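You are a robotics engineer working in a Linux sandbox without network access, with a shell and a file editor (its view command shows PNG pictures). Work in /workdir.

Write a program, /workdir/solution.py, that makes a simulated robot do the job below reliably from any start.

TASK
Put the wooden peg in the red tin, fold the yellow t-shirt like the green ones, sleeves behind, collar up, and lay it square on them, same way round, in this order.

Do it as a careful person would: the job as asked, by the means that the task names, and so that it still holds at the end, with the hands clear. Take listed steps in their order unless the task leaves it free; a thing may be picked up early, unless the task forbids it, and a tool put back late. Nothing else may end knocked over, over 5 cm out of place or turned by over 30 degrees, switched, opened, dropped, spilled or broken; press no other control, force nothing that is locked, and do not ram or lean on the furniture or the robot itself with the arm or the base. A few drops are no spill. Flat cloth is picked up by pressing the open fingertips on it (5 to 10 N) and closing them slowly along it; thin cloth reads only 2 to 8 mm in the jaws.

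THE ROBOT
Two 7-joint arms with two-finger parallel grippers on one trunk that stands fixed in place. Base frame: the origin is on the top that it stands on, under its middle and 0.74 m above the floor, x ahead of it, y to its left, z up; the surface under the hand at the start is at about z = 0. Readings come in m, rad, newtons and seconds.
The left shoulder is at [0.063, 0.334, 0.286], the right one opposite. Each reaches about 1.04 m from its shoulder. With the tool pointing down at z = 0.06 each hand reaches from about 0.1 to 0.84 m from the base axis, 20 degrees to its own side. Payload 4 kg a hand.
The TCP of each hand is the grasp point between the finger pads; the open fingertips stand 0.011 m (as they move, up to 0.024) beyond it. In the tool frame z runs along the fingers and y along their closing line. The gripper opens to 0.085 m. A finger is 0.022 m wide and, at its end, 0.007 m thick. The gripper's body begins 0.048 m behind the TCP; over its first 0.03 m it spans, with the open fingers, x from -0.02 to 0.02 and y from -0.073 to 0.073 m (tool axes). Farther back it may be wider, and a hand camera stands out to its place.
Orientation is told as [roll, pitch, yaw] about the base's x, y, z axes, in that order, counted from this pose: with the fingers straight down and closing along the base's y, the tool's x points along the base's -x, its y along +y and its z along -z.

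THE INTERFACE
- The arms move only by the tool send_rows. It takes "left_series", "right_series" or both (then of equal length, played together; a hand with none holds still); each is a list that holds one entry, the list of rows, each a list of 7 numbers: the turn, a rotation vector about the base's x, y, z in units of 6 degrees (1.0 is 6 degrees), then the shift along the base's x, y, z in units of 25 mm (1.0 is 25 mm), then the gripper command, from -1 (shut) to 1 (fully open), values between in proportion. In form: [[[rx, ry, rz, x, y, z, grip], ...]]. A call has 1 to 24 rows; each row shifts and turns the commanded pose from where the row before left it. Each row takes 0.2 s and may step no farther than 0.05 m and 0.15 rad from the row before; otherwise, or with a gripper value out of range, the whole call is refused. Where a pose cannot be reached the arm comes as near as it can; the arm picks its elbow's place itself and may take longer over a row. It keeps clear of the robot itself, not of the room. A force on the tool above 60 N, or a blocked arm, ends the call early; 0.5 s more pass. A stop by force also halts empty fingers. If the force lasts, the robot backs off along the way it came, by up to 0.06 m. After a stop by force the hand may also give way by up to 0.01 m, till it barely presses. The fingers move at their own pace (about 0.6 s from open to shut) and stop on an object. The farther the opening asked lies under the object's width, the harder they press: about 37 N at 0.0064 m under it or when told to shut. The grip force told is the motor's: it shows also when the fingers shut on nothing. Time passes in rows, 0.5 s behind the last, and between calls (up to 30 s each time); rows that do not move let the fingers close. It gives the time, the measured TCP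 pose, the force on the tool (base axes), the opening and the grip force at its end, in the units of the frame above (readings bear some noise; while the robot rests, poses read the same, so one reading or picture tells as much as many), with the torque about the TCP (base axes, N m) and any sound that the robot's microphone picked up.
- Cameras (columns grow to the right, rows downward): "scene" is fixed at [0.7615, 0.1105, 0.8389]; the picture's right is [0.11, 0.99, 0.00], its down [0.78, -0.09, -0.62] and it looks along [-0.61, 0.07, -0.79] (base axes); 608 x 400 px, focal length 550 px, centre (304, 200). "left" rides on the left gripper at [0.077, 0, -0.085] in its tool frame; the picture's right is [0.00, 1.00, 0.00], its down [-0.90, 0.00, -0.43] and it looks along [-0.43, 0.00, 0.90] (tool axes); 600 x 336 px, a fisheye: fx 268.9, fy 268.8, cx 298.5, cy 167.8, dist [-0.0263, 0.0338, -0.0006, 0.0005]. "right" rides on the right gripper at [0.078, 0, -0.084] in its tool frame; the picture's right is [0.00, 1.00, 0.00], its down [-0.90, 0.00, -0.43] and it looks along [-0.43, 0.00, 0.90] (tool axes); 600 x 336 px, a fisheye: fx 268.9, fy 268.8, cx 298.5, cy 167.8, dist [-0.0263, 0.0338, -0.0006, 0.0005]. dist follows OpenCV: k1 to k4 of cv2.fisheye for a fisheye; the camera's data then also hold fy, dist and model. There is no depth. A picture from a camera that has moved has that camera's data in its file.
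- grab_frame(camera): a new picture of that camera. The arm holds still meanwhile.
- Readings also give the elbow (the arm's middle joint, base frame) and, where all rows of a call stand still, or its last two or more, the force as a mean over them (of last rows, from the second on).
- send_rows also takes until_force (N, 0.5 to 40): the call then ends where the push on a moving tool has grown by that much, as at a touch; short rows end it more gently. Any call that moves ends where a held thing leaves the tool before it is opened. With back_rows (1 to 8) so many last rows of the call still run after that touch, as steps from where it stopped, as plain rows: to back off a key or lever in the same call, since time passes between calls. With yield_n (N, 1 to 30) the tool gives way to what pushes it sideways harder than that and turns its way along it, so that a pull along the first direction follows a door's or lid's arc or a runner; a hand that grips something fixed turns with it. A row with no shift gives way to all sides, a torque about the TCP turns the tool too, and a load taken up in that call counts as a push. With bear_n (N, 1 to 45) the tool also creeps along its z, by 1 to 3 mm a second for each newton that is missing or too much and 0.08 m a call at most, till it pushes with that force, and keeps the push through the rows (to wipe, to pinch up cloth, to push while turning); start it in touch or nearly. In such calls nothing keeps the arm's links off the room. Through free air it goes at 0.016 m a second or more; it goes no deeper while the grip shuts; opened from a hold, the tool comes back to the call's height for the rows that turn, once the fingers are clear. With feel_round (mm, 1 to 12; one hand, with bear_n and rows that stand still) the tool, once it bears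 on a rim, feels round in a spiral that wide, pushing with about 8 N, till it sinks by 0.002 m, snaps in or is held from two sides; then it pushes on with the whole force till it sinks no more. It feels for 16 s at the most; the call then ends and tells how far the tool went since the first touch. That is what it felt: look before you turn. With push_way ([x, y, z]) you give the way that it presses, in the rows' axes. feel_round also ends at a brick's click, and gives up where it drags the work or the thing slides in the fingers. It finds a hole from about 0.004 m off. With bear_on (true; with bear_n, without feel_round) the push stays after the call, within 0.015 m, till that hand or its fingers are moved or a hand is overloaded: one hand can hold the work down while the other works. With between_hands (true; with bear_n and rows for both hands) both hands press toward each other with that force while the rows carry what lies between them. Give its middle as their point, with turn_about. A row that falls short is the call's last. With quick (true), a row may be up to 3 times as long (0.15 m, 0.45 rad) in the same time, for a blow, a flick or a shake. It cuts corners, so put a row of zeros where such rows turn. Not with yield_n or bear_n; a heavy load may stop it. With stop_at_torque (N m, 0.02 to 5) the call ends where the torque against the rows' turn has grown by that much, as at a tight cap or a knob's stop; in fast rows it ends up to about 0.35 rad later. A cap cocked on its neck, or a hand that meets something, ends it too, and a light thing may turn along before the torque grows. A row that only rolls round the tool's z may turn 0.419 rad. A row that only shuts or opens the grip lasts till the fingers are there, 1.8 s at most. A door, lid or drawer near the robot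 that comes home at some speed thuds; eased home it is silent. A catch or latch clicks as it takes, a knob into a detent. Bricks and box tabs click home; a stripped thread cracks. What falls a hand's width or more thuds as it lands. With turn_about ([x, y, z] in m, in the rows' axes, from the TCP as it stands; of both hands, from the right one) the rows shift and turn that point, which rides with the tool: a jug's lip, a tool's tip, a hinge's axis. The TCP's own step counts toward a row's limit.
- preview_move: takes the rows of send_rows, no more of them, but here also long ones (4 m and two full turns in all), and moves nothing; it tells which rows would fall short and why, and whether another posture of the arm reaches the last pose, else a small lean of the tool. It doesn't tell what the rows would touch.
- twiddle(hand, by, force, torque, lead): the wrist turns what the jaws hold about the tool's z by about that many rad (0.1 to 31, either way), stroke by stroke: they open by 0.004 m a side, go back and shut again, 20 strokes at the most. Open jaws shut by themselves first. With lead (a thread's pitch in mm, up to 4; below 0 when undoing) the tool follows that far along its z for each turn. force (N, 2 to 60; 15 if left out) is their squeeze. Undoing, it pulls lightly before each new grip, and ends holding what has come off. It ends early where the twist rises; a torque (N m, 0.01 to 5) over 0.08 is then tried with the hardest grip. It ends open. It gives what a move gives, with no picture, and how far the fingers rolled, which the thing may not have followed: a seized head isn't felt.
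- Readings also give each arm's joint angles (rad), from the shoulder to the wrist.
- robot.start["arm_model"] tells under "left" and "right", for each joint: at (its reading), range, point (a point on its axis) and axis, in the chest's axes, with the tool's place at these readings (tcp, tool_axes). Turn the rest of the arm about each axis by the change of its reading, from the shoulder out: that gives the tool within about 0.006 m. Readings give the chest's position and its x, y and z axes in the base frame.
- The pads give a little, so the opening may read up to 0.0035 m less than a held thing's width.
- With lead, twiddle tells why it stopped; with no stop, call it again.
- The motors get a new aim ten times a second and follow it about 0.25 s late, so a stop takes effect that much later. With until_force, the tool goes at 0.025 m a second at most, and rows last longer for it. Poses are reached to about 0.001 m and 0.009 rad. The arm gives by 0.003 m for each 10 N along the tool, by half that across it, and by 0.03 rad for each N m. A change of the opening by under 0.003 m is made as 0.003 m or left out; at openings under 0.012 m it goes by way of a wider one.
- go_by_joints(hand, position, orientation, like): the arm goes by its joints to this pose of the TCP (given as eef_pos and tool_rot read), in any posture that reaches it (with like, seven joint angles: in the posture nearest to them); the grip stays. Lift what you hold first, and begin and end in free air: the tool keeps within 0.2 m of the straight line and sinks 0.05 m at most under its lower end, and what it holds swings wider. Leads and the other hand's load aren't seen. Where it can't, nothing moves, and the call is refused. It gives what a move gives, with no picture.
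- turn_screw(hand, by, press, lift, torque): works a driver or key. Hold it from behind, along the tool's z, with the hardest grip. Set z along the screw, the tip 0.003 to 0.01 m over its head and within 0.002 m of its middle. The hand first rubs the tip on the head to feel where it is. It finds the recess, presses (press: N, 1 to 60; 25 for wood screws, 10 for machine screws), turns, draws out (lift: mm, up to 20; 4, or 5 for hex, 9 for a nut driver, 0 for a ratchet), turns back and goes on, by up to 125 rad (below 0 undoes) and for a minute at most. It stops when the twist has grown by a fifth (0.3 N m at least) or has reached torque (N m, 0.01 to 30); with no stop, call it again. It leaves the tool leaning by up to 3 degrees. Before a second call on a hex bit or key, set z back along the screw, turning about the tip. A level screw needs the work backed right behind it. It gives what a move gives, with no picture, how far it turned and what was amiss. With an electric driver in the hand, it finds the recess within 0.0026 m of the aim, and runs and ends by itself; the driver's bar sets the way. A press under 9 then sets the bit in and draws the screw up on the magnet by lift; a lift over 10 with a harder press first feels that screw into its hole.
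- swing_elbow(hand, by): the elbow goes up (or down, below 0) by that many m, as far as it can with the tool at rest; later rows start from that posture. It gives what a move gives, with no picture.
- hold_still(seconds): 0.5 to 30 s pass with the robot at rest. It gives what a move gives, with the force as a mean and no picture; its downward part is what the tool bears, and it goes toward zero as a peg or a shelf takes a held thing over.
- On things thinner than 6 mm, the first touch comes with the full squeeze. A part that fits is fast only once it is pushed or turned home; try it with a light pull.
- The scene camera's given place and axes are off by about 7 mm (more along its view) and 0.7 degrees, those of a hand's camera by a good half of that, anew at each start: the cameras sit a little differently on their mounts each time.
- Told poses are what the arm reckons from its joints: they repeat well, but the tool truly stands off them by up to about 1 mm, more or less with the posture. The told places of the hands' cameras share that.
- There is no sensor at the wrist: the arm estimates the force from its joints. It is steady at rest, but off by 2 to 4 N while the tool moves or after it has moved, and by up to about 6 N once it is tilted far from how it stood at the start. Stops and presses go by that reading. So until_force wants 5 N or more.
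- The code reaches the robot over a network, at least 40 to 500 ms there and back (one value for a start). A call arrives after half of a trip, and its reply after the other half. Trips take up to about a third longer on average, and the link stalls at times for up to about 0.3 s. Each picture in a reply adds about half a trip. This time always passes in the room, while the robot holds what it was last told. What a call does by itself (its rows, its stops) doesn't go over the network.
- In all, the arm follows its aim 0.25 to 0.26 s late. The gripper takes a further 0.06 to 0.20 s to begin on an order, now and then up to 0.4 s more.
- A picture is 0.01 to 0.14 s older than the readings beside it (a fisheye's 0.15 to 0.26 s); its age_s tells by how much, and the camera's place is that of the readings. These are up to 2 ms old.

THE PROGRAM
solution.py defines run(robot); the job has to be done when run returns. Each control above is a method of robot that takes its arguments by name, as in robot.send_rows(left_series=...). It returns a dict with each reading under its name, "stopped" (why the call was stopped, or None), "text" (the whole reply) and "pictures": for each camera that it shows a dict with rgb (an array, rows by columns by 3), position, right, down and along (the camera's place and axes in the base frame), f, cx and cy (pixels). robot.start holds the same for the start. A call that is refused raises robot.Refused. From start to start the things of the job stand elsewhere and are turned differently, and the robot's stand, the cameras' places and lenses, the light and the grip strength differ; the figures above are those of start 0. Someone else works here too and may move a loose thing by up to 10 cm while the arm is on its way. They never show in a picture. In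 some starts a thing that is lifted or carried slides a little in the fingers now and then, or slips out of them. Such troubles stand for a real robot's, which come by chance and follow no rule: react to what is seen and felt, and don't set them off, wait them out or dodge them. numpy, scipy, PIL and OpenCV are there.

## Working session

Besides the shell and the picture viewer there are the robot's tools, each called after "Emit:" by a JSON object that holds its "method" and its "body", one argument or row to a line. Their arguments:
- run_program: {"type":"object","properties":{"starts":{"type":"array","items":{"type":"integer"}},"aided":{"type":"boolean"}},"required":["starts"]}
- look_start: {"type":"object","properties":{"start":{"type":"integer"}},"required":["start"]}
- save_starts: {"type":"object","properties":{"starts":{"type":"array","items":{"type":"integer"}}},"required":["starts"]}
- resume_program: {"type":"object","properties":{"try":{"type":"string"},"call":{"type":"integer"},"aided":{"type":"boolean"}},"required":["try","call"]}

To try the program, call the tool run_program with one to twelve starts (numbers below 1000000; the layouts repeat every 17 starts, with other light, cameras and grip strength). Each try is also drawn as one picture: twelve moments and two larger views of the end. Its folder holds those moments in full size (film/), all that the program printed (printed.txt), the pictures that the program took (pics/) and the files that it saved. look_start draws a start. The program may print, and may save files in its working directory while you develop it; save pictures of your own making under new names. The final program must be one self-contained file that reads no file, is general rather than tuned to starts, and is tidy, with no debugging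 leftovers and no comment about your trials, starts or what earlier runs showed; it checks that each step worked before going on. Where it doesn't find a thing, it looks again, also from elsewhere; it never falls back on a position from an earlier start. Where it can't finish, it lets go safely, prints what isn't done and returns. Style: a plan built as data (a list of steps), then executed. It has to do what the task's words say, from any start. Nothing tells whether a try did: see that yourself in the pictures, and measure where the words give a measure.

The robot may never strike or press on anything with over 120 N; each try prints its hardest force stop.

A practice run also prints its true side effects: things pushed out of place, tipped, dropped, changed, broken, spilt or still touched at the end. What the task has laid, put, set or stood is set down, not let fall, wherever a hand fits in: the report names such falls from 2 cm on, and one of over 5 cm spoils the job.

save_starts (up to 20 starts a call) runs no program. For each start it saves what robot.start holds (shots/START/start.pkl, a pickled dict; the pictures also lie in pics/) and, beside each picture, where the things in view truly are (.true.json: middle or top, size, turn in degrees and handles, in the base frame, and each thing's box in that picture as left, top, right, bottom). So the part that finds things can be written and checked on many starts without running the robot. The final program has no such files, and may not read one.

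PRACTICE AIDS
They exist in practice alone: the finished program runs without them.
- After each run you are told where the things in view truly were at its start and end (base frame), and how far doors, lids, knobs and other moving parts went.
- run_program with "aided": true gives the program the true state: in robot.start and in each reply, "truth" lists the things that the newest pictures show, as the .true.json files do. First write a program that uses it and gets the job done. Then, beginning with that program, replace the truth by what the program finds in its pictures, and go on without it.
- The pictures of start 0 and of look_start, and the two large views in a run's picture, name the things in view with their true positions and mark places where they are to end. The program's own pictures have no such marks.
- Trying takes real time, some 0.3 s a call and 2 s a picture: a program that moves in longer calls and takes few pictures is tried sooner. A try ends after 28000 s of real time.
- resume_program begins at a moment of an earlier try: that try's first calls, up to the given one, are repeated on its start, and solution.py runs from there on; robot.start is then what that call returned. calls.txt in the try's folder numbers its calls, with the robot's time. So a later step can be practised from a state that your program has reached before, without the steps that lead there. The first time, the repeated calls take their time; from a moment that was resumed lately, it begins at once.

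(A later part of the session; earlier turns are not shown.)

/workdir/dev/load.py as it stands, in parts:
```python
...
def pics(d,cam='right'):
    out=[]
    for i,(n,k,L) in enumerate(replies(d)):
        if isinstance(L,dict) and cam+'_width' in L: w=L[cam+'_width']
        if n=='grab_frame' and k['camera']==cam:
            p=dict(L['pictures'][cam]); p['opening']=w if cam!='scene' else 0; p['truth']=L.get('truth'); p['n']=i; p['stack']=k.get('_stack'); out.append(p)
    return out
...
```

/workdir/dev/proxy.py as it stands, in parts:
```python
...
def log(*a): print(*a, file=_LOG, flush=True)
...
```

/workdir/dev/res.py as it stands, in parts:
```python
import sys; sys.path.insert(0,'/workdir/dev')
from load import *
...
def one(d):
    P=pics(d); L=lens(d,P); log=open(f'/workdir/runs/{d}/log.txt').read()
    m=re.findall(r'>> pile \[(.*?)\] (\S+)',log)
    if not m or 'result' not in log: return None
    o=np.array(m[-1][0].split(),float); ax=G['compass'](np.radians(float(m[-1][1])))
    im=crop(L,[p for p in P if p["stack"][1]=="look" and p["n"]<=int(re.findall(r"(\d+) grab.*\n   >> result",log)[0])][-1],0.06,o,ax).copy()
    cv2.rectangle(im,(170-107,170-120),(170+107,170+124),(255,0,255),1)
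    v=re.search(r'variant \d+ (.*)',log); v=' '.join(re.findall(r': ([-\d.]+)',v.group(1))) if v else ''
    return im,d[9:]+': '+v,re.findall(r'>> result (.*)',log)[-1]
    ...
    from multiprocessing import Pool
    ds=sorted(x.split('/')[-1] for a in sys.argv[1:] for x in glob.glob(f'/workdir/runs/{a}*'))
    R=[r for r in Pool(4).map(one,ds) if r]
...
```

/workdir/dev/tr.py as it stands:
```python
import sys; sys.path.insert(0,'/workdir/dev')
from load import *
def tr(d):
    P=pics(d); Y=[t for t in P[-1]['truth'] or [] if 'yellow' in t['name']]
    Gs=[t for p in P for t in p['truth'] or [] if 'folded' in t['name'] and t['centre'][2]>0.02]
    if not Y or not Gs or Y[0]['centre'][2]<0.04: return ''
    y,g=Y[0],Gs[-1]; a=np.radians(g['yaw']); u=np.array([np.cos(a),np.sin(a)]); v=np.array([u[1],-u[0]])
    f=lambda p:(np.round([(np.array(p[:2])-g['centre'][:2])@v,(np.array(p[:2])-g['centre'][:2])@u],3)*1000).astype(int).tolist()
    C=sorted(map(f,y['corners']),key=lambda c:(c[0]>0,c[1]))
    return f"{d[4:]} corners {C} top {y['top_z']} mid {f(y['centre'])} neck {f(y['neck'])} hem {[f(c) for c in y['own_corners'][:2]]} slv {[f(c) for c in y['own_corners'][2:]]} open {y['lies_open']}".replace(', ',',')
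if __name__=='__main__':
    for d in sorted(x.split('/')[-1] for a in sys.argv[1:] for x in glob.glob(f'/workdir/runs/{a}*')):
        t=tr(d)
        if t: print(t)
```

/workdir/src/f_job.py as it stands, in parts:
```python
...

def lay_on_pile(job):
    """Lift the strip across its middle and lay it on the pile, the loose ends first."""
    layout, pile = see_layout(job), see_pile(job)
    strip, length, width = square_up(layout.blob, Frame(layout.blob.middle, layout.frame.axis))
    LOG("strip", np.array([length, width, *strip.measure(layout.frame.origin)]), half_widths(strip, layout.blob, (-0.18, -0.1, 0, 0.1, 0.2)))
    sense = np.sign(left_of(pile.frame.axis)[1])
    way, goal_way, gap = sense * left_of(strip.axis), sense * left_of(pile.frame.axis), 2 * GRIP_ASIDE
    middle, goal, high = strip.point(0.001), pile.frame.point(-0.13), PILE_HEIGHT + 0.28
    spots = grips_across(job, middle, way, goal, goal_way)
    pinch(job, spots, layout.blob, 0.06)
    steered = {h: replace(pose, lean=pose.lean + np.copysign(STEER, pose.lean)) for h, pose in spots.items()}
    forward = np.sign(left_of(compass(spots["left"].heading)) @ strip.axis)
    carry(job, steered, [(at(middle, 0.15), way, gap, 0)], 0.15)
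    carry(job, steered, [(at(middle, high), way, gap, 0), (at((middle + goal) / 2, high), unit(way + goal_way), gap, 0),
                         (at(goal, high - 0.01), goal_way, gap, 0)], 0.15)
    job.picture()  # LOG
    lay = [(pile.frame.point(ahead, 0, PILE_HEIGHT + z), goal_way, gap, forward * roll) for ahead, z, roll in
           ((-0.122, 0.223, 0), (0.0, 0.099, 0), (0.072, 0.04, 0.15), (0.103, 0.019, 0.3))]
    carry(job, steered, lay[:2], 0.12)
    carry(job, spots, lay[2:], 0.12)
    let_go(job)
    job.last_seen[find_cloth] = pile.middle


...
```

Emit:
{"method": "run_program", "body": {
  "starts": [92,93,94,95,96,97,98,99,100,101,102,103],
  "aided": true
}}

```text
start 92: the program ran to its end; ended at 291 s after 110 calls; force stops 0; side effects: none; picture: runs/013_start92/film.png
truly, at the start (base frame, m): wooden peg middle [0.247, 0.271, 0.008], turned 140.0 degrees; tin top [0.365, 0.349, 0.004], turned 48.0 degrees; yellow gardening t-shirt middle [0.194, -0.088, 0.011], its own corners (two of the hem, then the upper outer ends) [[0.459, -0.072, 0.004], [0.181, 0.14, 0.002], [0.129, 0.016, 0.001], [0.178, -0.256, 0.019]], the middle of its top edge [0.037, -0.157, 0.002], 62% lying open; red tin middle [0.365, 0.349, 0.02], turned 48.0 degrees; leaflet middle [0.644, 0.615, 0.133], turned 45.0 degrees; case roof middle [0.742, 0.403, 0.045], turned 45.0 degrees; folded green t-shirt middle [0.569, 0.145, 0.031], turned 47.0 degrees; folded green t-shirt middle [0.568, 0.14, 0.01], turned 44.0 degrees; pothos cutting middle [0.817, 0.273, 0.052], turned 45.0 degrees; mint cutting middle [0.894, 0.35, 0.056], turned 45.0 degrees
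truly, at the end (base frame, m): wooden peg middle [0.364, 0.352, 0.012], turned 137.0 degrees; tin top [0.365, 0.35, 0.004], turned 47.0 degrees; yellow gardening t-shirt middle [0.56, 0.154, 0.059], its own corners (two of the hem, then the upper outer ends) [[0.48, 0.187, 0.046], [0.513, 0.243, 0.047], [0.512, 0.166, 0.059], [0.521, 0.149, 0.067]], the middle of its top edge [0.483, 0.24, 0.03], 25% lying open; folded green t-shirt middle [0.569, 0.145, 0.031], turned 47.0 degrees; folded green t-shirt middle [0.568, 0.14, 0.01], turned 44.0 degrees; pothos cutting middle [0.817, 0.273, 0.052], turned 45.0 degrees; case roof middle [0.742, 0.403, 0.045], turned 45.0 degrees; mint cutting middle [0.894, 0.35, 0.056], turned 45.0 degrees; red tin middle [0.365, 0.35, 0.02], turned 47.0 degrees; leaflet middle [0.644, 0.615, 0.133], turned 45.0 degrees
Trying to fold it in half and lay it on the pile: the cloth was not carried through: a hand fell short of its goal.
Freeing the hands: the left hand could not rise.
Not done: fold it in half and lay it on the pile.

start 93: the program ran to its end; ended at 279 s after 109 calls; force stops 0; side effects: gt tee is still touched; picture: runs/013_start93/film.png
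truly, at the start (base frame, m): wooden peg middle [0.173, 0.259, 0.008], turned 149.0 degrees; tin top [0.372, 0.391, 0.004], turned 63.0 degrees; yellow gardening t-shirt middle [0.195, -0.076, 0.011], its own corners (two of the hem, then the upper outer ends) [[0.449, -0.001, 0.004], [0.13, 0.142, 0.002], [0.107, 0.01, 0.001], [0.217, -0.244, 0.019]], the middle of its top edge [0.057, -0.18, 0.002], 62% lying open; leaflet middle [0.609, 0.65, 0.133], turned 45.0 degrees; folded green t-shirt middle [0.548, 0.187, 0.031], turned 46.0 degrees; folded green t-shirt middle [0.548, 0.182, 0.01], turned 44.0 degrees; red tin middle [0.372, 0.391, 0.02], turned 63.0 degrees; case roof middle [0.707, 0.439, 0.045], turned 45.0 degrees
truly, at the end (base frame, m): wooden peg middle [0.372, 0.398, 0.012], turned 153.0 degrees; tin top [0.37, 0.389, 0.004], turned 63.0 degrees; yellow gardening t-shirt middle [0.55, 0.192, 0.057], its own corners (two of the hem, then the upper outer ends) [[0.444, 0.231, 0.045], [0.506, 0.307, 0.05], [0.499, 0.208, 0.067], [0.533, 0.235, 0.051]], the middle of its top edge [0.464, 0.273, 0.04], 27% lying open; folded green t-shirt middle [0.548, 0.187, 0.031], turned 46.0 degrees; folded green t-shirt middle [0.548, 0.182, 0.01], turned 44.0 degrees; pothos cutting middle [0.781, 0.308, 0.052], turned 45.0 degrees; case roof middle [0.707, 0.439, 0.045], turned 45.0 degrees; mint cutting middle [0.859, 0.386, 0.056], turned 45.0 degrees; red tin middle [0.37, 0.389, 0.02], turned 63.0 degrees
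Trying to fold it in half and lay it on the pile: the cloth was not carried through: a hand fell short of its goal.
Freeing the hands: the left hand could not rise.
Not done: fold it in half and lay it on the pile.

start 94: the program ran to its end; ended at 277 s after 111 calls; force stops 0; side effects: none; picture: runs/013_start94/film.png
truly, at the start (base frame, m): wooden peg middle [0.234, 0.288, 0.008], turned 171.0 degrees; tin top [0.371, 0.335, 0.004], turned 47.0 degrees; yellow gardening t-shirt middle [0.191, -0.09, 0.011], its own corners (two of the hem, then the upper outer ends) [[0.455, -0.071, 0.004], [0.175, 0.137, 0.002], [0.124, 0.013, 0.001], [0.176, -0.258, 0.019]], the middle of its top edge [0.034, -0.161, 0.002], 62% lying open; leaflet middle [0.609, 0.65, 0.133], turned 45.0 degrees; folded green t-shirt middle [0.553, 0.199, 0.031], turned 48.0 degrees; folded green t-shirt middle [0.552, 0.194, 0.01], turned 45.0 degrees; red tin middle [0.371, 0.335, 0.02], turned 47.0 degrees; case roof middle [0.707, 0.439, 0.045], turned 45.0 degrees
truly, at the end (base frame, m): wooden peg middle [0.371, 0.339, 0.012], turned 136.0 degrees; tin top [0.371, 0.335, 0.004], turned 47.0 degrees; yellow gardening t-shirt middle [0.548, 0.199, 0.058], its own corners (two of the hem, then the upper outer ends) [[0.463, 0.225, 0.046], [0.514, 0.306, 0.054], [0.488, 0.21, 0.078], [0.533, 0.249, 0.048]], the middle of its top edge [0.463, 0.276, 0.041], 26% lying open; folded green t-shirt middle [0.553, 0.199, 0.031], turned 48.0 degrees; folded green t-shirt middle [0.552, 0.194, 0.01], turned 45.0 degrees; pothos cutting middle [0.781, 0.308, 0.052], turned 45.0 degrees; case roof middle [0.707, 0.439, 0.045], turned 45.0 degrees; mint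 cutting middle [0.859, 0.386, 0.056], turned 45.0 degrees; red tin middle [0.371, 0.335, 0.02], turned 47.0 degrees; leaflet middle [0.609, 0.65, 0.133], turned 45.0 degrees
Trying to fold it in half and lay it on the pile: the cloth was not carried through: a hand fell short of its goal.
Freeing the hands: the left hand could not rise.
Not done: fold it in half and lay it on the pile.

start 95: the program ran to its end; ended at 275 s after 108 calls; force stops 0; side effects: none; picture: runs/013_start95/film.png
truly, at the start (base frame, m): wooden peg middle [0.262, 0.241, 0.008], turned -86.0 degrees; tin top [0.404, 0.341, 0.004], turned 39.0 degrees; yellow gardening t-shirt middle [0.192, -0.092, 0.011], its own corners (two of the hem, then the upper outer ends) [[0.446, -0.018, 0.004], [0.129, 0.127, 0.002], [0.105, -0.005, 0.001], [0.213, -0.259, 0.019]], the middle of its top edge [0.054, -0.194, 0.002], 62% lying open; red tin middle [0.404, 0.341, 0.02], turned 39.0 degrees; leaflet middle [0.644, 0.614, 0.133], turned 45.0 degrees; folded green t-shirt middle [0.573, 0.142, 0.031], turned 46.0 degrees; folded green t-shirt middle [0.572, 0.137, 0.01], turned 43.0 degrees; case roof middle [0.742, 0.403, 0.045], turned 45.0 degrees
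truly, at the end (base frame, m): wooden peg middle [0.408, 0.345, 0.012], turned -50.0 degrees; tin top [0.404, 0.341, 0.004], turned 39.0 degrees; yellow gardening t-shirt middle [0.581, 0.138, 0.057], its own corners (two of the hem, then the upper outer ends) [[0.493, 0.181, 0.051], [0.527, 0.231, 0.057], [0.537, 0.159, 0.067], [0.552, 0.177, 0.057]], the middle of its top edge [0.498, 0.224, 0.043], 28% lying open; folded green t-shirt middle [0.573, 0.142, 0.031], turned 46.0 degrees; folded green t-shirt middle [0.572, 0.137, 0.01], turned 43.0 degrees
Trying to fold it in half and lay it on the pile: the cloth was not carried through: a hand fell short of its goal.
Not done: fold it in half and lay it on the pile.

start 96: the program ran to its end; ended at 281 s after 109 calls; force stops 0; side effects: none; picture: runs/013_start96/film.png
truly, at the start (base frame, m): wooden peg middle [0.251, 0.223, 0.008], turned -113.0 degrees; tin top [0.381, 0.392, 0.004], turned 6.0 degrees; yellow gardening t-shirt middle [0.211, -0.104, 0.011], its own corners (two of the hem, then the upper outer ends) [[0.472, -0.063, 0.004], [0.176, 0.121, 0.002], [0.135, -0.006, 0.001], [0.21, -0.273, 0.019]], the middle of its top edge [0.06, -0.188, 0.002], 62% lying open; leaflet middle [0.609, 0.65, 0.133], turned 45.0 degrees; red tin middle [0.381, 0.392, 0.02], turned 6.0 degrees; folded green t-shirt middle [0.534, 0.174, 0.031], turned 44.0 degrees; folded green t-shirt middle [0.535, 0.17, 0.01], turned 42.0 degrees; case roof middle [0.707, 0.439, 0.045], turned 45.0 degrees
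truly, at the end (base frame, m): wooden peg middle [0.383, 0.395, 0.012], turned -84.0 degrees; tin top [0.379, 0.392, 0.004], turned 6.0 degrees; yellow gardening t-shirt middle [0.543, 0.165, 0.054], its own corners (two of the hem, then the upper outer ends) [[0.429, 0.215, 0.046], [0.493, 0.282, 0.046], [0.479, 0.175, 0.059], [0.518, 0.209, 0.051]], the middle of its top edge [0.461, 0.247, 0.047], 27% lying open; folded green t-shirt middle [0.534, 0.174, 0.031], turned 44.0 degrees; folded green t-shirt middle [0.535, 0.17, 0.01], turned 42.0 degrees; red tin middle [0.379, 0.392, 0.02], turned 6.0 degrees
Done: the peg is in the tin and the t-shirt lies folded on the pile.

start 97: the program ran to its end; ended at 260 s after 109 calls; force stops 0; side effects: none; picture: runs/013_start97/film.png
truly, at the start (base frame, m): wooden peg middle [0.248, 0.255, 0.008], turned -51.0 degrees; tin top [0.405, 0.381, 0.004], turned 39.0 degrees; yellow gardening t-shirt middle [0.19, -0.06, 0.011], its own corners (two of the hem, then the upper outer ends) [[0.443, 0.017, 0.004], [0.124, 0.158, 0.002], [0.102, 0.026, 0.001], [0.213, -0.227, 0.019]], the middle of its top edge [0.053, -0.164, 0.002], 62% lying open; leaflet middle [0.609, 0.65, 0.133], turned 45.0 degrees; red tin middle [0.405, 0.381, 0.02], turned 39.0 degrees; folded green t-shirt middle [0.534, 0.173, 0.031], turned 45.0 degrees; folded green t-shirt middle [0.534, 0.169, 0.01], turned 43.0 degrees; case roof middle [0.707, 0.438, 0.045], turned 45.0 degrees
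truly, at the end (base frame, m): wooden peg middle [0.405, 0.382, 0.012], turned -52.0 degrees; tin top [0.399, 0.376, 0.004], turned 40.0 degrees; yellow gardening t-shirt middle [0.535, 0.176, 0.059], its own corners (two of the hem, then the upper outer ends) [[0.444, 0.197, 0.048], [0.522, 0.278, 0.061], [0.481, 0.188, 0.067], [0.495, 0.172, 0.06]], the middle of its top edge [0.455, 0.258, 0.043], 27% lying open; folded green t-shirt middle [0.534, 0.173, 0.031], turned 45.0 degrees; folded green t-shirt middle [0.534, 0.169, 0.01], turned 43.0 degrees; pothos cutting middle [0.781, 0.308, 0.052], turned 45.0 degrees; case roof middle [0.707, 0.438, 0.045], turned 45.0 degrees; mint cutting middle [0.859, 0.385, 0.056], turned 45.0 degrees; red tin middle [0.399, 0.376, 0.02], turned 40.0 degrees
Trying to fold it in half and lay it on the pile: the cloth was not carried through: a hand fell short of its goal.
Freeing the hands: the left hand could not rise.
Not done: fold it in half and lay it on the pile.

start 98: the program ran to its end; ended at 267 s after 106 calls; force stops 0; side effects: none; picture: runs/013_start98/film.png
truly, at the start (base frame, m): wooden peg middle [0.166, 0.266, 0.008], turned 91.0 degrees; tin top [0.34, 0.381, 0.004], turned 38.0 degrees; yellow gardening t-shirt middle [0.198, -0.066, 0.011], its own corners (two of the hem, then the upper outer ends) [[0.457, -0.012, 0.004], [0.152, 0.157, 0.002], [0.118, 0.027, 0.001], [0.206, -0.235, 0.019]], the middle of its top edge [0.052, -0.158, 0.002], 62% lying open; folded green t-shirt middle [0.519, 0.151, 0.031], turned 46.0 degrees; folded green t-shirt middle [0.519, 0.146, 0.01], turned 43.0 degrees; leaflet middle [0.609, 0.65, 0.133], turned 45.0 degrees;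 red tin middle [0.34, 0.381, 0.02], turned 38.0 degrees; case roof middle [0.707, 0.439, 0.045], turned 45.0 degrees
truly, at the end (base frame, m): wooden peg middle [0.34, 0.384, 0.012], turned 127.0 degrees; tin top [0.339, 0.38, 0.004], turned 38.0 degrees; yellow gardening t-shirt middle [0.515, 0.156, 0.058], its own corners (two of the hem, then the upper outer ends) [[0.448, 0.192, 0.047], [0.464, 0.249, 0.046], [0.461, 0.177, 0.066], [0.469, 0.167, 0.061]], the middle of its top edge [0.437, 0.245, 0.033], 27% lying open; folded green t-shirt middle [0.519, 0.151, 0.031], turned 46.0 degrees; folded green t-shirt middle [0.519, 0.146, 0.01], turned 43.0 degrees; pothos cutting middle [0.781, 0.308, 0.052], turned 45.0 degrees; case roof middle [0.707, 0.439, 0.045], turned 45.0 degrees; mint cutting middle [0.859, 0.386, 0.056], turned 45.0 degrees; red tin middle [0.339, 0.38, 0.02], turned 38.0 degrees
Trying to fold it in half and lay it on the pile: the cloth was not carried through: a hand fell short of its goal.
Freeing the hands: the left hand could not rise.
Not done: fold it in half and lay it on the pile.

start 99: the program ran to its end; ended at 294 s after 111 calls; force stops 0; side effects: none; picture: runs/013_start99/film.png
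truly, at the start (base frame, m): wooden peg middle [0.26, 0.233, 0.008], turned 117.0 degrees; tin top [0.351, 0.301, 0.004], turned 14.0 degrees; yellow gardening t-shirt middle [0.216, -0.11, 0.011], its own corners (two of the hem, then the upper outer ends) [[0.476, -0.059, 0.004], [0.173, 0.114, 0.002], [0.137, -0.015, 0.001], [0.221, -0.279, 0.019]], the middle of its top edge [0.069, -0.199, 0.002], 62% lying open; red tin middle [0.351, 0.301, 0.02], turned 14.0 degrees; folded green t-shirt middle [0.529, 0.109, 0.031], turned 46.0 degrees; folded green t-shirt middle [0.529, 0.104, 0.01], turned 44.0 degrees; leaflet middle [0.609, 0.579, 0.133], turned 45.0 degrees; case roof middle [0.707, 0.368, 0.045], turned 45.0 degrees
truly, at the end (base frame, m): wooden peg middle [0.35, 0.302, 0.012], turned 104.0 degrees; tin top [0.351, 0.301, 0.004], turned 14.0 degrees; yellow gardening t-shirt middle [0.536, 0.104, 0.056], its own corners (two of the hem, then the upper outer ends) [[0.422, 0.142, 0.048], [0.524, 0.228, 0.045], [0.483, 0.126, 0.053], [0.517, 0.145, 0.047]], the middle of its top edge [0.442, 0.182, 0.043], 29% lying open; folded green t-shirt middle [0.529, 0.109, 0.031], turned 46.0 degrees; folded green t-shirt middle [0.529, 0.104, 0.01], turned 44.0 degrees; red tin middle [0.351, 0.301, 0.02], turned 14.0 degrees
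Done: the peg is in the tin and the t-shirt lies folded on the pile.

start 100: the program ran to its end; ended at 271 s after 110 calls; force stops 0; side effects: none; picture: runs/013_start100/film.png
truly, at the start (base frame, m): wooden peg middle [0.163, 0.245, 0.008], turned -58.0 degrees; tin top [0.411, 0.342, 0.004], turned 47.0 degrees; yellow gardening t-shirt middle [0.217, -0.1, 0.011], its own corners (two of the hem, then the upper outer ends) [[0.479, -0.133, 0.004], [0.246, 0.126, 0.002], [0.171, 0.015, 0.001], [0.17, -0.262, 0.019]], the middle of its top edge [0.049, -0.139, 0.002], 62% lying open; red tin middle [0.411, 0.342, 0.02], turned 47.0 degrees; folded green t-shirt middle [0.564, 0.137, 0.031], turned 50.0 degrees; folded green t-shirt middle [0.559, 0.133, 0.01], turned 47.0 degrees; leaflet middle [0.644, 0.614, 0.133], turned 45.0 degrees; case roof middle [0.742, 0.403, 0.045], turned 45.0 degrees
truly, at the end (base frame, m): wooden peg middle [0.408, 0.345, 0.012], turned -43.0 degrees; tin top [0.41, 0.34, 0.004], turned 47.0 degrees; yellow gardening t-shirt middle [0.551, 0.146, 0.057], its own corners (two of the hem, then the upper outer ends) [[0.443, 0.155, 0.048], [0.504, 0.251, 0.046], [0.497, 0.176, 0.059], [0.511, 0.162, 0.047]], the middle of its top edge [0.458, 0.215, 0.022], 28% lying open; folded green t-shirt middle [0.564, 0.137, 0.031], turned 50.0 degrees; folded green t-shirt middle [0.559, 0.133, 0.01], turned 47.0 degrees; pothos cutting middle [0.817, 0.272, 0.052], turned 45.0 degrees; case roof middle [0.742, 0.403, 0.045], turned 45.0 degrees; mint cutting middle [0.894, 0.35, 0.056], turned 45.0 degrees; red tin middle [0.41, 0.34, 0.02], turned 47.0 degrees; leaflet middle [0.644, 0.614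, 0.133], turned 45.0 degrees
Trying to fold it in half and lay it on the pile: the cloth was not carried through: a hand fell short of its goal.
Freeing the hands: the left hand could not rise.
Not done: fold it in half and lay it on the pile.

start 101: the program ran to its end; ended at 305 s after 115 calls; force stops 0; side effects: none; picture: runs/013_start101/film.png
truly, at the start (base frame, m): wooden peg middle [0.278, 0.133, 0.008], turned 107.0 degrees; tin top [0.286, 0.332, 0.004], turned 43.0 degrees; yellow gardening t-shirt middle [0.243, -0.131, 0.011], its own corners (two of the hem, then the upper outer ends) [[0.503, -0.087, 0.004], [0.205, 0.093, 0.002], [0.166, -0.035, 0.001], [0.244, -0.3, 0.019]], the middle of its top edge [0.093, -0.217, 0.002], 62% lying open; leaflet middle [0.609, 0.579, 0.133], turned 45.0 degrees; case roof middle [0.707, 0.368, 0.045], turned 45.0 degrees; red tin middle [0.286, 0.332, 0.02], turned 43.0 degrees; folded green t-shirt middle [0.545, 0.113, 0.031], turned 48.0 degrees; folded green t-shirt middle [0.543, 0.108, 0.01], turned 45.0 degrees; pothos cutting middle [0.781, 0.237, 0.052], turned 45.0 degrees; mint cutting middle [0.859, 0.315, 0.056], turned 45.0 degrees
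truly, at the end (base frame, m): wooden peg middle [0.288, 0.332, 0.012], turned 136.0 degrees; tin top [0.286, 0.332, 0.004], turned 43.0 degrees; yellow gardening t-shirt middle [0.552, 0.108, 0.056], its own corners (two of the hem, then the upper outer ends) [[0.442, 0.152, 0.048], [0.522, 0.188, 0.065], [0.521, 0.148, 0.06], [0.504, 0.119, 0.049]], the middle of its top edge [0.462, 0.192, 0.043], 29% lying open; folded green t-shirt middle [0.545, 0.113, 0.031], turned 48.0 degrees; folded green t-shirt middle [0.543, 0.108, 0.01], turned 45.0 degrees
Done: the peg is in the tin and the t-shirt lies folded on the pile.

start 102: the program ran to its end; ended at 333 s after 132 calls; force stops 0; side effects: none; picture: runs/013_start102/film.png
truly, at the start (base frame, m): wooden peg middle [0.297, 0.252, 0.008], turned -31.0 degrees; tin top [0.368, 0.364, 0.004], turned 47.0 degrees; yellow gardening t-shirt middle [0.229, -0.096, 0.011], its own corners (two of the hem, then the upper outer ends) [[0.492, -0.067, 0.004], [0.204, 0.131, 0.002], [0.158, 0.005, 0.001], [0.221, -0.265, 0.019]], the middle of its top edge [0.075, -0.173, 0.002], 62% lying open; red tin middle [0.368, 0.364, 0.02], turned 47.0 degrees; folded green t-shirt middle [0.518, 0.162, 0.031], turned 48.0 degrees; leaflet middle [0.609, 0.65, 0.133], turned 45.0 degrees; folded green t-shirt middle [0.515, 0.157, 0.01], turned 45.0 degrees; case roof middle [0.707, 0.438, 0.045], turned 45.0 degrees
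truly, at the end (base frame, m): wooden peg middle [0.37, 0.368, 0.012], turned -43.0 degrees; tin top [0.367, 0.363, 0.004], turned 47.0 degrees; yellow gardening t-shirt middle [0.524, 0.158, 0.056], its own corners (two of the hem, then the upper outer ends) [[0.422, 0.192, 0.053], [0.505, 0.307, 0.048], [0.481, 0.188, 0.055], [0.493, 0.188, 0.051]], the middle of its top edge [0.441, 0.239, 0.043], 28% lying open; folded green t-shirt middle [0.518, 0.162, 0.031], turned 48.0 degrees; folded green t-shirt middle [0.515, 0.157, 0.01], turned 45.0 degrees; red tin middle [0.367, 0.363, 0.02], turned 47.0 degrees
Trying to put the peg in the tin: the peg is not in the fingers.
Trying to fold it in half and lay it on the pile: an edge of the t-shirt lies 2.5 cm off the pile's.
Not done: fold it in half and lay it on the pile.

start 103: the program ran to its end; ended at 326 s after 128 calls; force stops 0; side effects: none; picture: runs/013_start103/film.png
truly, at the start (base frame, m): wooden peg middle [0.298, 0.262, 0.008], turned 156.0 degrees; tin top [0.361, 0.405, 0.004], turned 57.0 degrees; yellow gardening t-shirt middle [0.228, -0.094, 0.011], its own corners (two of the hem, then the upper outer ends) [[0.491, -0.066, 0.004], [0.204, 0.133, 0.002], [0.157, 0.007, 0.001], [0.219, -0.262, 0.019]], the middle of its top edge [0.074, -0.17, 0.002], 62% lying open; red tin middle [0.361, 0.405, 0.02], turned 57.0 degrees; leaflet middle [0.609, 0.65, 0.133], turned 45.0 degrees; folded green t-shirt middle [0.568, 0.207, 0.031], turned 44.0 degrees; case roof middle [0.707, 0.439, 0.045], turned 45.0 degrees; folded green t-shirt middle [0.569, 0.204, 0.01], turned 41.0 degrees
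truly, at the end (base frame, m): wooden peg middle [0.361, 0.408, 0.012], turned 147.0 degrees; tin top [0.358, 0.4, 0.004], turned 57.0 degrees; yellow gardening t-shirt middle [0.563, 0.215, 0.059], its own corners (two of the hem, then the upper outer ends) [[0.482, 0.249, 0.047], [0.528, 0.311, 0.049], [0.517, 0.237, 0.065], [0.515, 0.223, 0.055]], the middle of its top edge [0.49, 0.309, 0.03], 26% lying open; folded green t-shirt middle [0.568, 0.207, 0.031], turned 44.0 degrees; folded green t-shirt middle [0.569, 0.204, 0.01], turned 41.0 degrees
Trying to put the peg in the tin: a move ended early: stopped in row 4 (right hand): the held thing left the tool; the commanded pose is now the measured one.
Trying to fold it in half and lay it on the pile: the cloth was not carried through: a hand fell short of its goal.
Not done: fold it in half and lay it on the pile.
```

```bash
cd /workdir; cat > dev/hang.py <<'E'
import sys; sys.path.insert(0,'/workdir/dev')
from load import *
import re
from tr import tr
for d in sorted(x.split('/')[-1] for a in sys.argv[1:] for x in glob.glob(f'/workdir/runs/{a}*')):
    P=pics(d); H=[i for i,p in enumerate(P) if p['stack'][1]=='lay_on_pile']; log=open(f'/workdir/runs/{d}/log.txt').read()
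    if not H: continue
    Y=[[t for t in P[H[0]+i]['truth'] or [] if 'yellow' in t['name']] for i in(-1,0,1)]
    D=lambda y,i:int(1000*np.linalg.norm(np.subtract(y[0]['own_corners'][i],y[0]['own_corners'][i+1]))) if y else 0
    w=re.findall(r'w=0.00(\d\d?)',[l for l in log.split('\n') if 'carry<lay_on' in l][-1]); t=tr(d)
    print(d[9:],'w',*w,'hemgap',*[D(y,0) for y in Y],'strip',re.findall(r'>> strip .*(\[\[.*)',log)[-1],t[t.find('[['):t.find('slv')].replace('mid ',''))
E
python3 dev/res.py 013 | cut -c1-120;  python3 dev/hang.py 013
```

```text
101: 0.068 0.2 0.3 [-0.119  0.123 -0.108  0.113] [[104,100],[107,109],[106,110],[107,110],[104,112]]
102: 0.06 0.25 0.1 [-0.117  0.123 -0.111  0.126] [[104,125],[109,120],[107,112],[100,104],[95,95]]
96: 0.06 0.25 0.1 [-0.115  0.128 -0.113  0.107] [[106,104],[112,106],[109,104],[101,100],[97,96]]
99: 0.075 0.17 0.2 [-0.122  0.125 -0.114  0.115] [[112,112],[112,114],[108,110],[103,103],[99,98]]Traceback (most recent call last):
  File "/workdir/dev/hang.py", line 8, in <module>
    Y=[[t for t in P[H[0]+i]['truth'] or [] if 'yellow' in t['name']] for i in(-1,0,1)]
                   ~^^^^^^^^
IndexError: list index out of range
```

View /workdir/view/s.png

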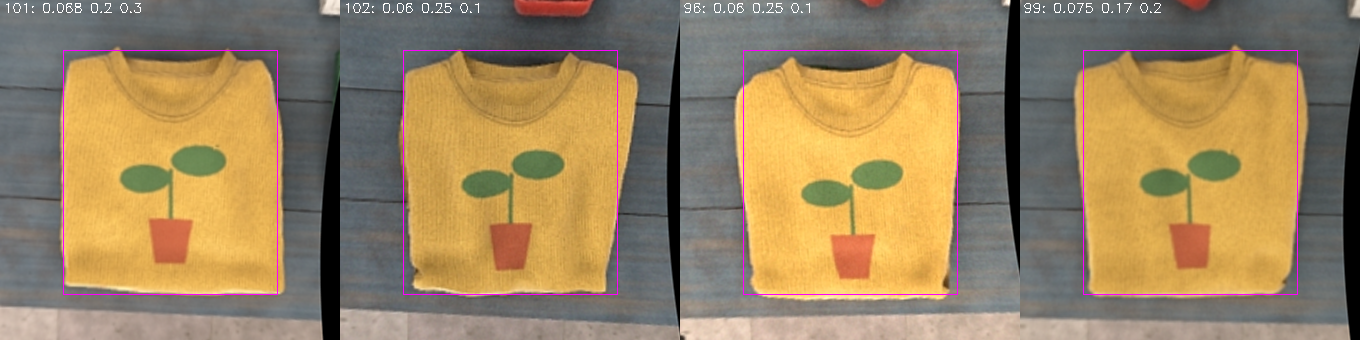

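```bash
cd /workdir && wc -l src/*.py dev/*.py && cat src/a_head.py src/b_geom.py src/c_arms.py
```

```text
   29 src/a_head.py
   69 src/b_geom.py
  200 src/c_arms.py
  161 src/d_eye.py
  194 src/e_find.py
  498 src/f_job.py
   22 dev/e1.py
   32 dev/e2.py
   73 dev/e3.py
   25 dev/exp.py
   60 dev/fake.py
   24 dev/geo.py
   11 dev/hang.py
    5 dev/keys.py
  124 dev/lib0.py
   35 dev/load.py
   13 dev/prep.py
   44 dev/proxy.py
   29 dev/res.py
   13 dev/sheet.py
   19 dev/top.py
   14 dev/tr.py
   11 dev/v1.py
    6 dev/v2.py
    6 dev/v3.py
    9 dev/why.py
   16 dev/x1.py
   14 dev/x2.py
 1756 total
"""Put the peg in the tin, then fold the yellow t-shirt and lay it on the green ones.

The shirt stays face up throughout.  Each side is folded behind by lifting the shirt
along the fold line and laying it down over the hanging side; the strip is then lifted
across its middle and laid on the pile, so that its lower half comes to lie behind.
"""
from dataclasses import dataclass, replace
from itertools import product
from typing import Callable

import cv2
import numpy as np
from scipy.ndimage import map_coordinates
from scipy.optimize import least_squares
from scipy.spatial.transform import Rotation

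UP = np.array([0.0, 0.0, 1.0])
HANDS = ("left", "right")
OPEN = 0.085                # widest opening of the jaws
TIP = 0.024                 # the shut fingertips stand this far beyond the TCP
POST = np.array([-0.03, 0.0, 0.0])     # the robot's post between its arms
TRAVEL_Z = 0.30             # height of the fingertips on long ways
LOW_Z = 0.12                # below this they move in straight lines only


class Trouble(Exception):
    """A step did not do what it should."""


# ---------------------------------------------------------------- geometry

def unit(v):
    return np.asarray(v, float) / np.linalg.norm(v)


def at(p, z=0.0):
    """The point over p at height z."""
    return np.array([p[0], p[1], z], float)


def compass(angle):
    return np.array([np.cos(angle), np.sin(angle), 0.0])


def bearing(v):
    return float(np.arctan2(v[1], v[0]))


def left_of(v):
    return np.cross(UP, v)


def near_angle(angle, other=0.0, period=2 * np.pi):
    """The angle, moved by whole periods as near to the other as it comes."""
    return other + (angle - other + period / 2) % period - period / 2


def corner(a, b, opposite):
    """The angle between the sides a and b of a triangle."""
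    return np.arccos(np.clip((a ** 2 + b ** 2 - opposite ** 2) / (2 * a * b), -1, 1))


@dataclass(frozen=True)
class Pose:
    """Place of the shut fingertips and attitude of a hand that points down.

    heading: the way to the hand's camera side; the jaws close across it.
    lean: tilt of the wrist toward the camera side.  roll: tilt to the left of that.
    """
    tip: np.ndarray
    heading: float
    lean: float = 0.0
    roll: float = 0.0

    def axes(self):
        turn = Rotation.from_euler("ZXY", [self.heading, -self.roll, self.lean])
        return turn.as_matrix() * [1, -1, -1]

    def tcp(self):
        return self.tip - TIP * self.axes()[:, 2]

    def shifted(self, by):
        return replace(self, tip=self.tip + by)

    def above(self, z):
        return replace(self, tip=at(self.tip, max(z, self.tip[2])))

    def drawn_back(self, by):
        return self.shifted(-by * self.axes()[:, 2])

    def numbers(self):
        return np.array([*self.tip, self.heading, self.lean, self.roll])

    @staticmethod
    def of(numbers):
        return Pose(np.array(numbers[:3]), *numbers[3:])


# ---------------------------------------------------------------- moving

def apart(poses):
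    """The hands' poses, the right one moved off if the two would stand close together."""
    if len(poses) < 2:
        return poses
    away = at(poses["right"].tip - poses["left"].tip)
    return {**poses, "right": poses["right"].shifted(unit(away) * max(0.0, 0.27 - np.linalg.norm(away)))}


class Arms:
    """Both arms: turns paths of poses into rows, and checks that they were followed."""

    REACH = (0.265, 0.715)      # comfortable distances from shoulder to wrist
    WRIST_BEND = 1.9
    SHORT = "a hand fell short of its goal"
    LEANS, ROLLS = (g.ravel() for g in np.meshgrid(np.radians(np.arange(-50, 50.1, 1.0)),
                                                   np.radians(np.arange(-36, 36.1, 1.0))))

    def __init__(self, robot):
        self.robot = robot
        self.now = robot.start
        self.opening = {h: min(OPEN, self.width(h)) for h in HANDS}
        model = {h: robot.start["arm_model"][h] for h in HANDS}
        points = np.array(model["right"]["point"])
        self.upper, self.fore = np.linalg.norm(points[[3, 5]] - points[[1, 3]], axis=1)
        self.hand = np.linalg.norm(model["right"]["tcp"] - points[5]) + TIP
        chest = np.array(robot.start["chest position"])
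        self.shoulder = {h: chest + model[h]["point"][1] for h in HANDS}
        self.sense = {h: np.sign(model[h]["axis"][6][2]) for h in HANDS}

    def width(self, hand):
        return self.now[hand + "_width"]

    def azimuth(self, hand, point):
        return bearing(point - self.shoulder[hand])

    def pose(self, hand):
        """The measured pose; its heading counts the whole turns of the wrist."""
        axes = Rotation.from_euler("xyz", self.now[hand + "_tool_rot"]).as_matrix() * [-1, 1, -1]
        heading, roll, lean = Rotation.from_matrix(axes * [1, -1, -1]).as_euler("ZXY")
        tip = self.now[hand + "_eef_pos"] + TIP * axes[:, 2]
        wrist = self.sense[hand] * self.now[hand + "_joint angles"][6]
        return Pose(tip, near_angle(heading, self.azimuth(hand, tip) + wrist), lean, -roll)

    def unwound(self, hand, pose):
        """The pose with the heading that keeps the wrist inside its range."""
        return replace(pose, heading=near_angle(pose.heading, self.azimuth(hand, pose.tip)))

    def strain(self, hand, tip, heading, lean, roll):
        """How far poses lie outside the arm's comfortable reach or too near the robot itself; 0 if not."""
        ahead = compass(heading)
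        back = (np.multiply.outer(np.sin(lean), ahead)
                + np.multiply.outer(np.cos(lean) * np.sin(roll), left_of(ahead))
                + np.multiply.outer(np.cos(lean) * np.cos(roll), UP))
        wrist = tip + self.hand * back - self.shoulder[hand]
        span, plan = np.linalg.norm(wrist, axis=-1), np.linalg.norm(wrist[..., :2], axis=-1)
        slope = np.arcsin(wrist[..., 2] / span) - corner(self.fore, span, self.upper)
        outward = (wrist * back)[..., :2].sum(-1) / plan
        bend = np.arccos(np.clip(-np.cos(slope) * outward - np.sin(slope) * back[..., 2], -1, 1))

        other, post = (at(p - self.shoulder[hand]) for p in (self.shoulder[HANDS[hand == "left"]], POST))
        palm = wrist - (self.hand - 0.12) * back
        camera, beside_post = palm + 0.07 * ahead, wrist * np.clip(wrist @ post / plan ** 2, 0, 1)[..., None]
        crowding = [room - np.linalg.norm((part - thing)[..., :2], axis=-1) for part, thing, room in
                    ((wrist, other, 0.16), (palm, other, 0.135), (camera, other, 0.105),
                     (palm, 0, 0.14), (camera, 0, 0.105), (beside_post, post, 0.11))]
        return np.maximum.reduce([0 * span, self.REACH[0] - span, span - self.REACH[1],
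                                  0.3 * (bend - self.WRIST_BEND), *crowding])

    def posture(self, hand, pose):
        """The joint angles with which the arm holds about this pose, elbow up."""
        wrist = pose.drawn_back(self.hand).tip - self.shoulder[hand]
        span, azimuth, sense = np.linalg.norm(wrist), bearing(wrist), self.sense[hand]
        shoulder = np.arccos(wrist[2] / span) - corner(self.upper, span, self.fore)
        elbow = np.pi - corner(self.upper, self.fore, span)
        angles = [sense * azimuth, shoulder, 0, elbow, 0, min(np.pi - shoulder - elbow, self.WRIST_BEND),
                  sense * (pose.heading - azimuth)]
        return np.clip(angles, -3.0, 3.0).tolist()

    def eased(self, hand, pose, may_roll=False):
        """The pose, tilted no more than is needed to bring it within reach."""
        if not self.strain(hand, pose.tip, pose.heading, pose.lean, pose.roll):
            return pose
        rolls = self.ROLLS if may_roll else np.full_like(self.ROLLS, pose.roll)
        cost = (np.hypot(self.LEANS - pose.lean, rolls - pose.roll)
                + 50 * self.strain(hand, pose.tip, pose.heading, self.LEANS, rolls))
        best = np.argmin(cost)
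        return replace(pose, lean=self.LEANS[best], roll=rolls[best])

    def grip_command(self, hand):
        return float(np.clip(2 * self.opening[hand] / OPEN - 1, -1, 1))

    def row(self, hand, a, b):
        turn = Rotation.from_matrix(b.axes() @ a.axes().T).as_rotvec() / np.radians(6)
        return [*turn.tolist(), *((b.tcp() - a.tcp()) / 0.025).tolist(), self.grip_command(hand)]

    def steps(self, paths, shift, turn):
        """The hands' paths, from where they stand, cut into steps that they take together."""
        out = {h: [self.pose(h)] for h in paths}
        for goals in zip(*paths.values()):
            legs = {h: (out[h][-1].numbers(), goal.numbers()) for h, goal in zip(paths, goals)}
            for a, b in legs.values():
                b[3] = near_angle(b[3], a[3])
            count = max(max(np.linalg.norm((b - a)[:3]) / shift, np.linalg.norm((b - a)[3:]) / turn)
                        for a, b in legs.values())
            for h, (a, b) in legs.items():
                out[h] += [Pose.of(n) for n in np.linspace(a, b, int(count) + 2)[1:]]
        return out

    def send(self, rows, **options):
        try:
            self.now = self.robot.send_rows(**{h + "_series": [r] for h, r in rows.items()}, **options)
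        except self.robot.Refused as refusal:
            raise Trouble(f"a move was refused: {refusal}")
        return self.now["stopped"]

    def glide(self, paths, speed=0.2, may_roll=False, **options):
        """Follow equally long lists of poses.  Returns why the move was stopped, or None."""
        paths = {h: [self.eased(h, p, may_roll) for p in path] for h, path in paths.items()}
        steps = self.steps(paths, 0.2 * speed, 0.12)
        count = len(next(iter(steps.values()))) - 1
        for part in np.array_split(np.arange(1, count + 1), -(-count // 24)):
            rows = {}
            for h, poses in steps.items():
                way = [poses[part[0] - 1]] + [poses[i] for i in part]
                rows[h] = [self.row(h, a, b) for a, b in zip(way, way[1:])]
            stopped = self.send(rows, **options)
            if stopped:
                return stopped
            for h, poses in steps.items():
                if np.linalg.norm(self.pose(h).tip - poses[part[-1]].tip) > 0.015:
                    return self.SHORT
        return None

    def move(self, paths, speed=0.2, may_roll=False, exact=True):
        stopped = self.glide(paths, speed, may_roll)
        if stopped and (exact or stopped != self.SHORT):
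            raise Trouble(f"a move ended early: {stopped}")

    def swing(self, hand, pose):
        """Go through free air by the joints, so that the arm ends elbow up; by rows if that is refused."""
        pose = self.eased(hand, pose, may_roll=True)
        attitude = Rotation.from_matrix(pose.axes() * [-1, 1, -1]).as_euler("xyz")
        try:
            self.now = self.robot.go_by_joints(hand=hand, position=pose.tcp().tolist(),
                                               orientation=attitude.tolist(), like=self.posture(hand, pose))
        except self.robot.Refused:
            self.move({hand: [pose]}, may_roll=True, exact=False)
        if self.now["stopped"]:
            raise Trouble(f"a move ended early: {self.now['stopped']}")

    def overhead(self, hand, pose):
        """The pose at travelling height, drawn in to where the arm is far from stretched."""
        out = at(pose.tip - self.shoulder[hand])
        return pose.above(TRAVEL_Z).shifted(-unit(out) * max(0.0, np.linalg.norm(out) - 0.66))

    def travel(self, hand, goal):
        """Go to the goal, or as near as the arm comes: directly if it is near, else up, across and down."""
        here = self.pose(hand)
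        turn = abs(goal.heading - here.heading)
        if np.linalg.norm(goal.tip - here.tip) < 0.015 and turn < 0.1:
            return
        far = np.linalg.norm(at(goal.tip - here.tip)) > 0.13 or turn > 0.5
        if far and here.tip[2] < TRAVEL_Z - 0.08:
            rise = [here.above(LOW_Z)] * int(here.tip[2] < LOW_Z) + [self.overhead(hand, here)]
            self.move({hand: rise}, 0.22, may_roll=True, exact=False)
            if self.pose(hand).tip[2] < LOW_Z:
                raise Trouble(f"the {hand} hand could not rise")
        if far and goal.tip[2] < TRAVEL_Z - 0.08:
            self.swing(hand, self.overhead(hand, goal))
        if far or min(here.tip[2], goal.tip[2]) > LOW_Z:
            self.swing(hand, goal.above(LOW_Z))
        if np.linalg.norm(self.pose(hand).tip - goal.tip) > 0.004:
            self.move({hand: [goal]}, may_roll=True, exact=False)

    def jaws(self, hands, opening, rows=1, **options):
        """Open or shut the jaws evenly over so many rows, the hands standing still."""
        series = {}
        for h in hands:
            before = self.grip_command(h)
            self.opening[h] = opening
            series[h] = [[0.0] * 6 + [float(g)]
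                         for g in np.linspace(before, self.grip_command(h), rows + 1)[1:]]
        return self.send(series, **options)

    def back_off(self, hands, rise):
        """Draw the fingers out along their own direction and go up; on a long rise, also apart."""
        out = {h: self.pose(h).drawn_back(0.03) for h in hands}
        paths = {h: [pose, pose.shifted(min(rise, 0.04) * UP)] for h, pose in out.items()}
        if rise > 0.04:
            for h, pose in apart({h: pose.shifted(rise * UP) for h, pose in out.items()}).items():
                paths[h].append(pose)
        self.move(paths, may_roll=True, exact=False)

    def park(self, hand):
        """Hold an arm up high on its own side, clear of the other one."""
        outward = 0.7 * np.sign(self.shoulder[hand][1])
        self.travel(hand, Pose(at(self.shoulder[hand], 0.62) + 0.47 * compass(outward), outward, -0.6))
```

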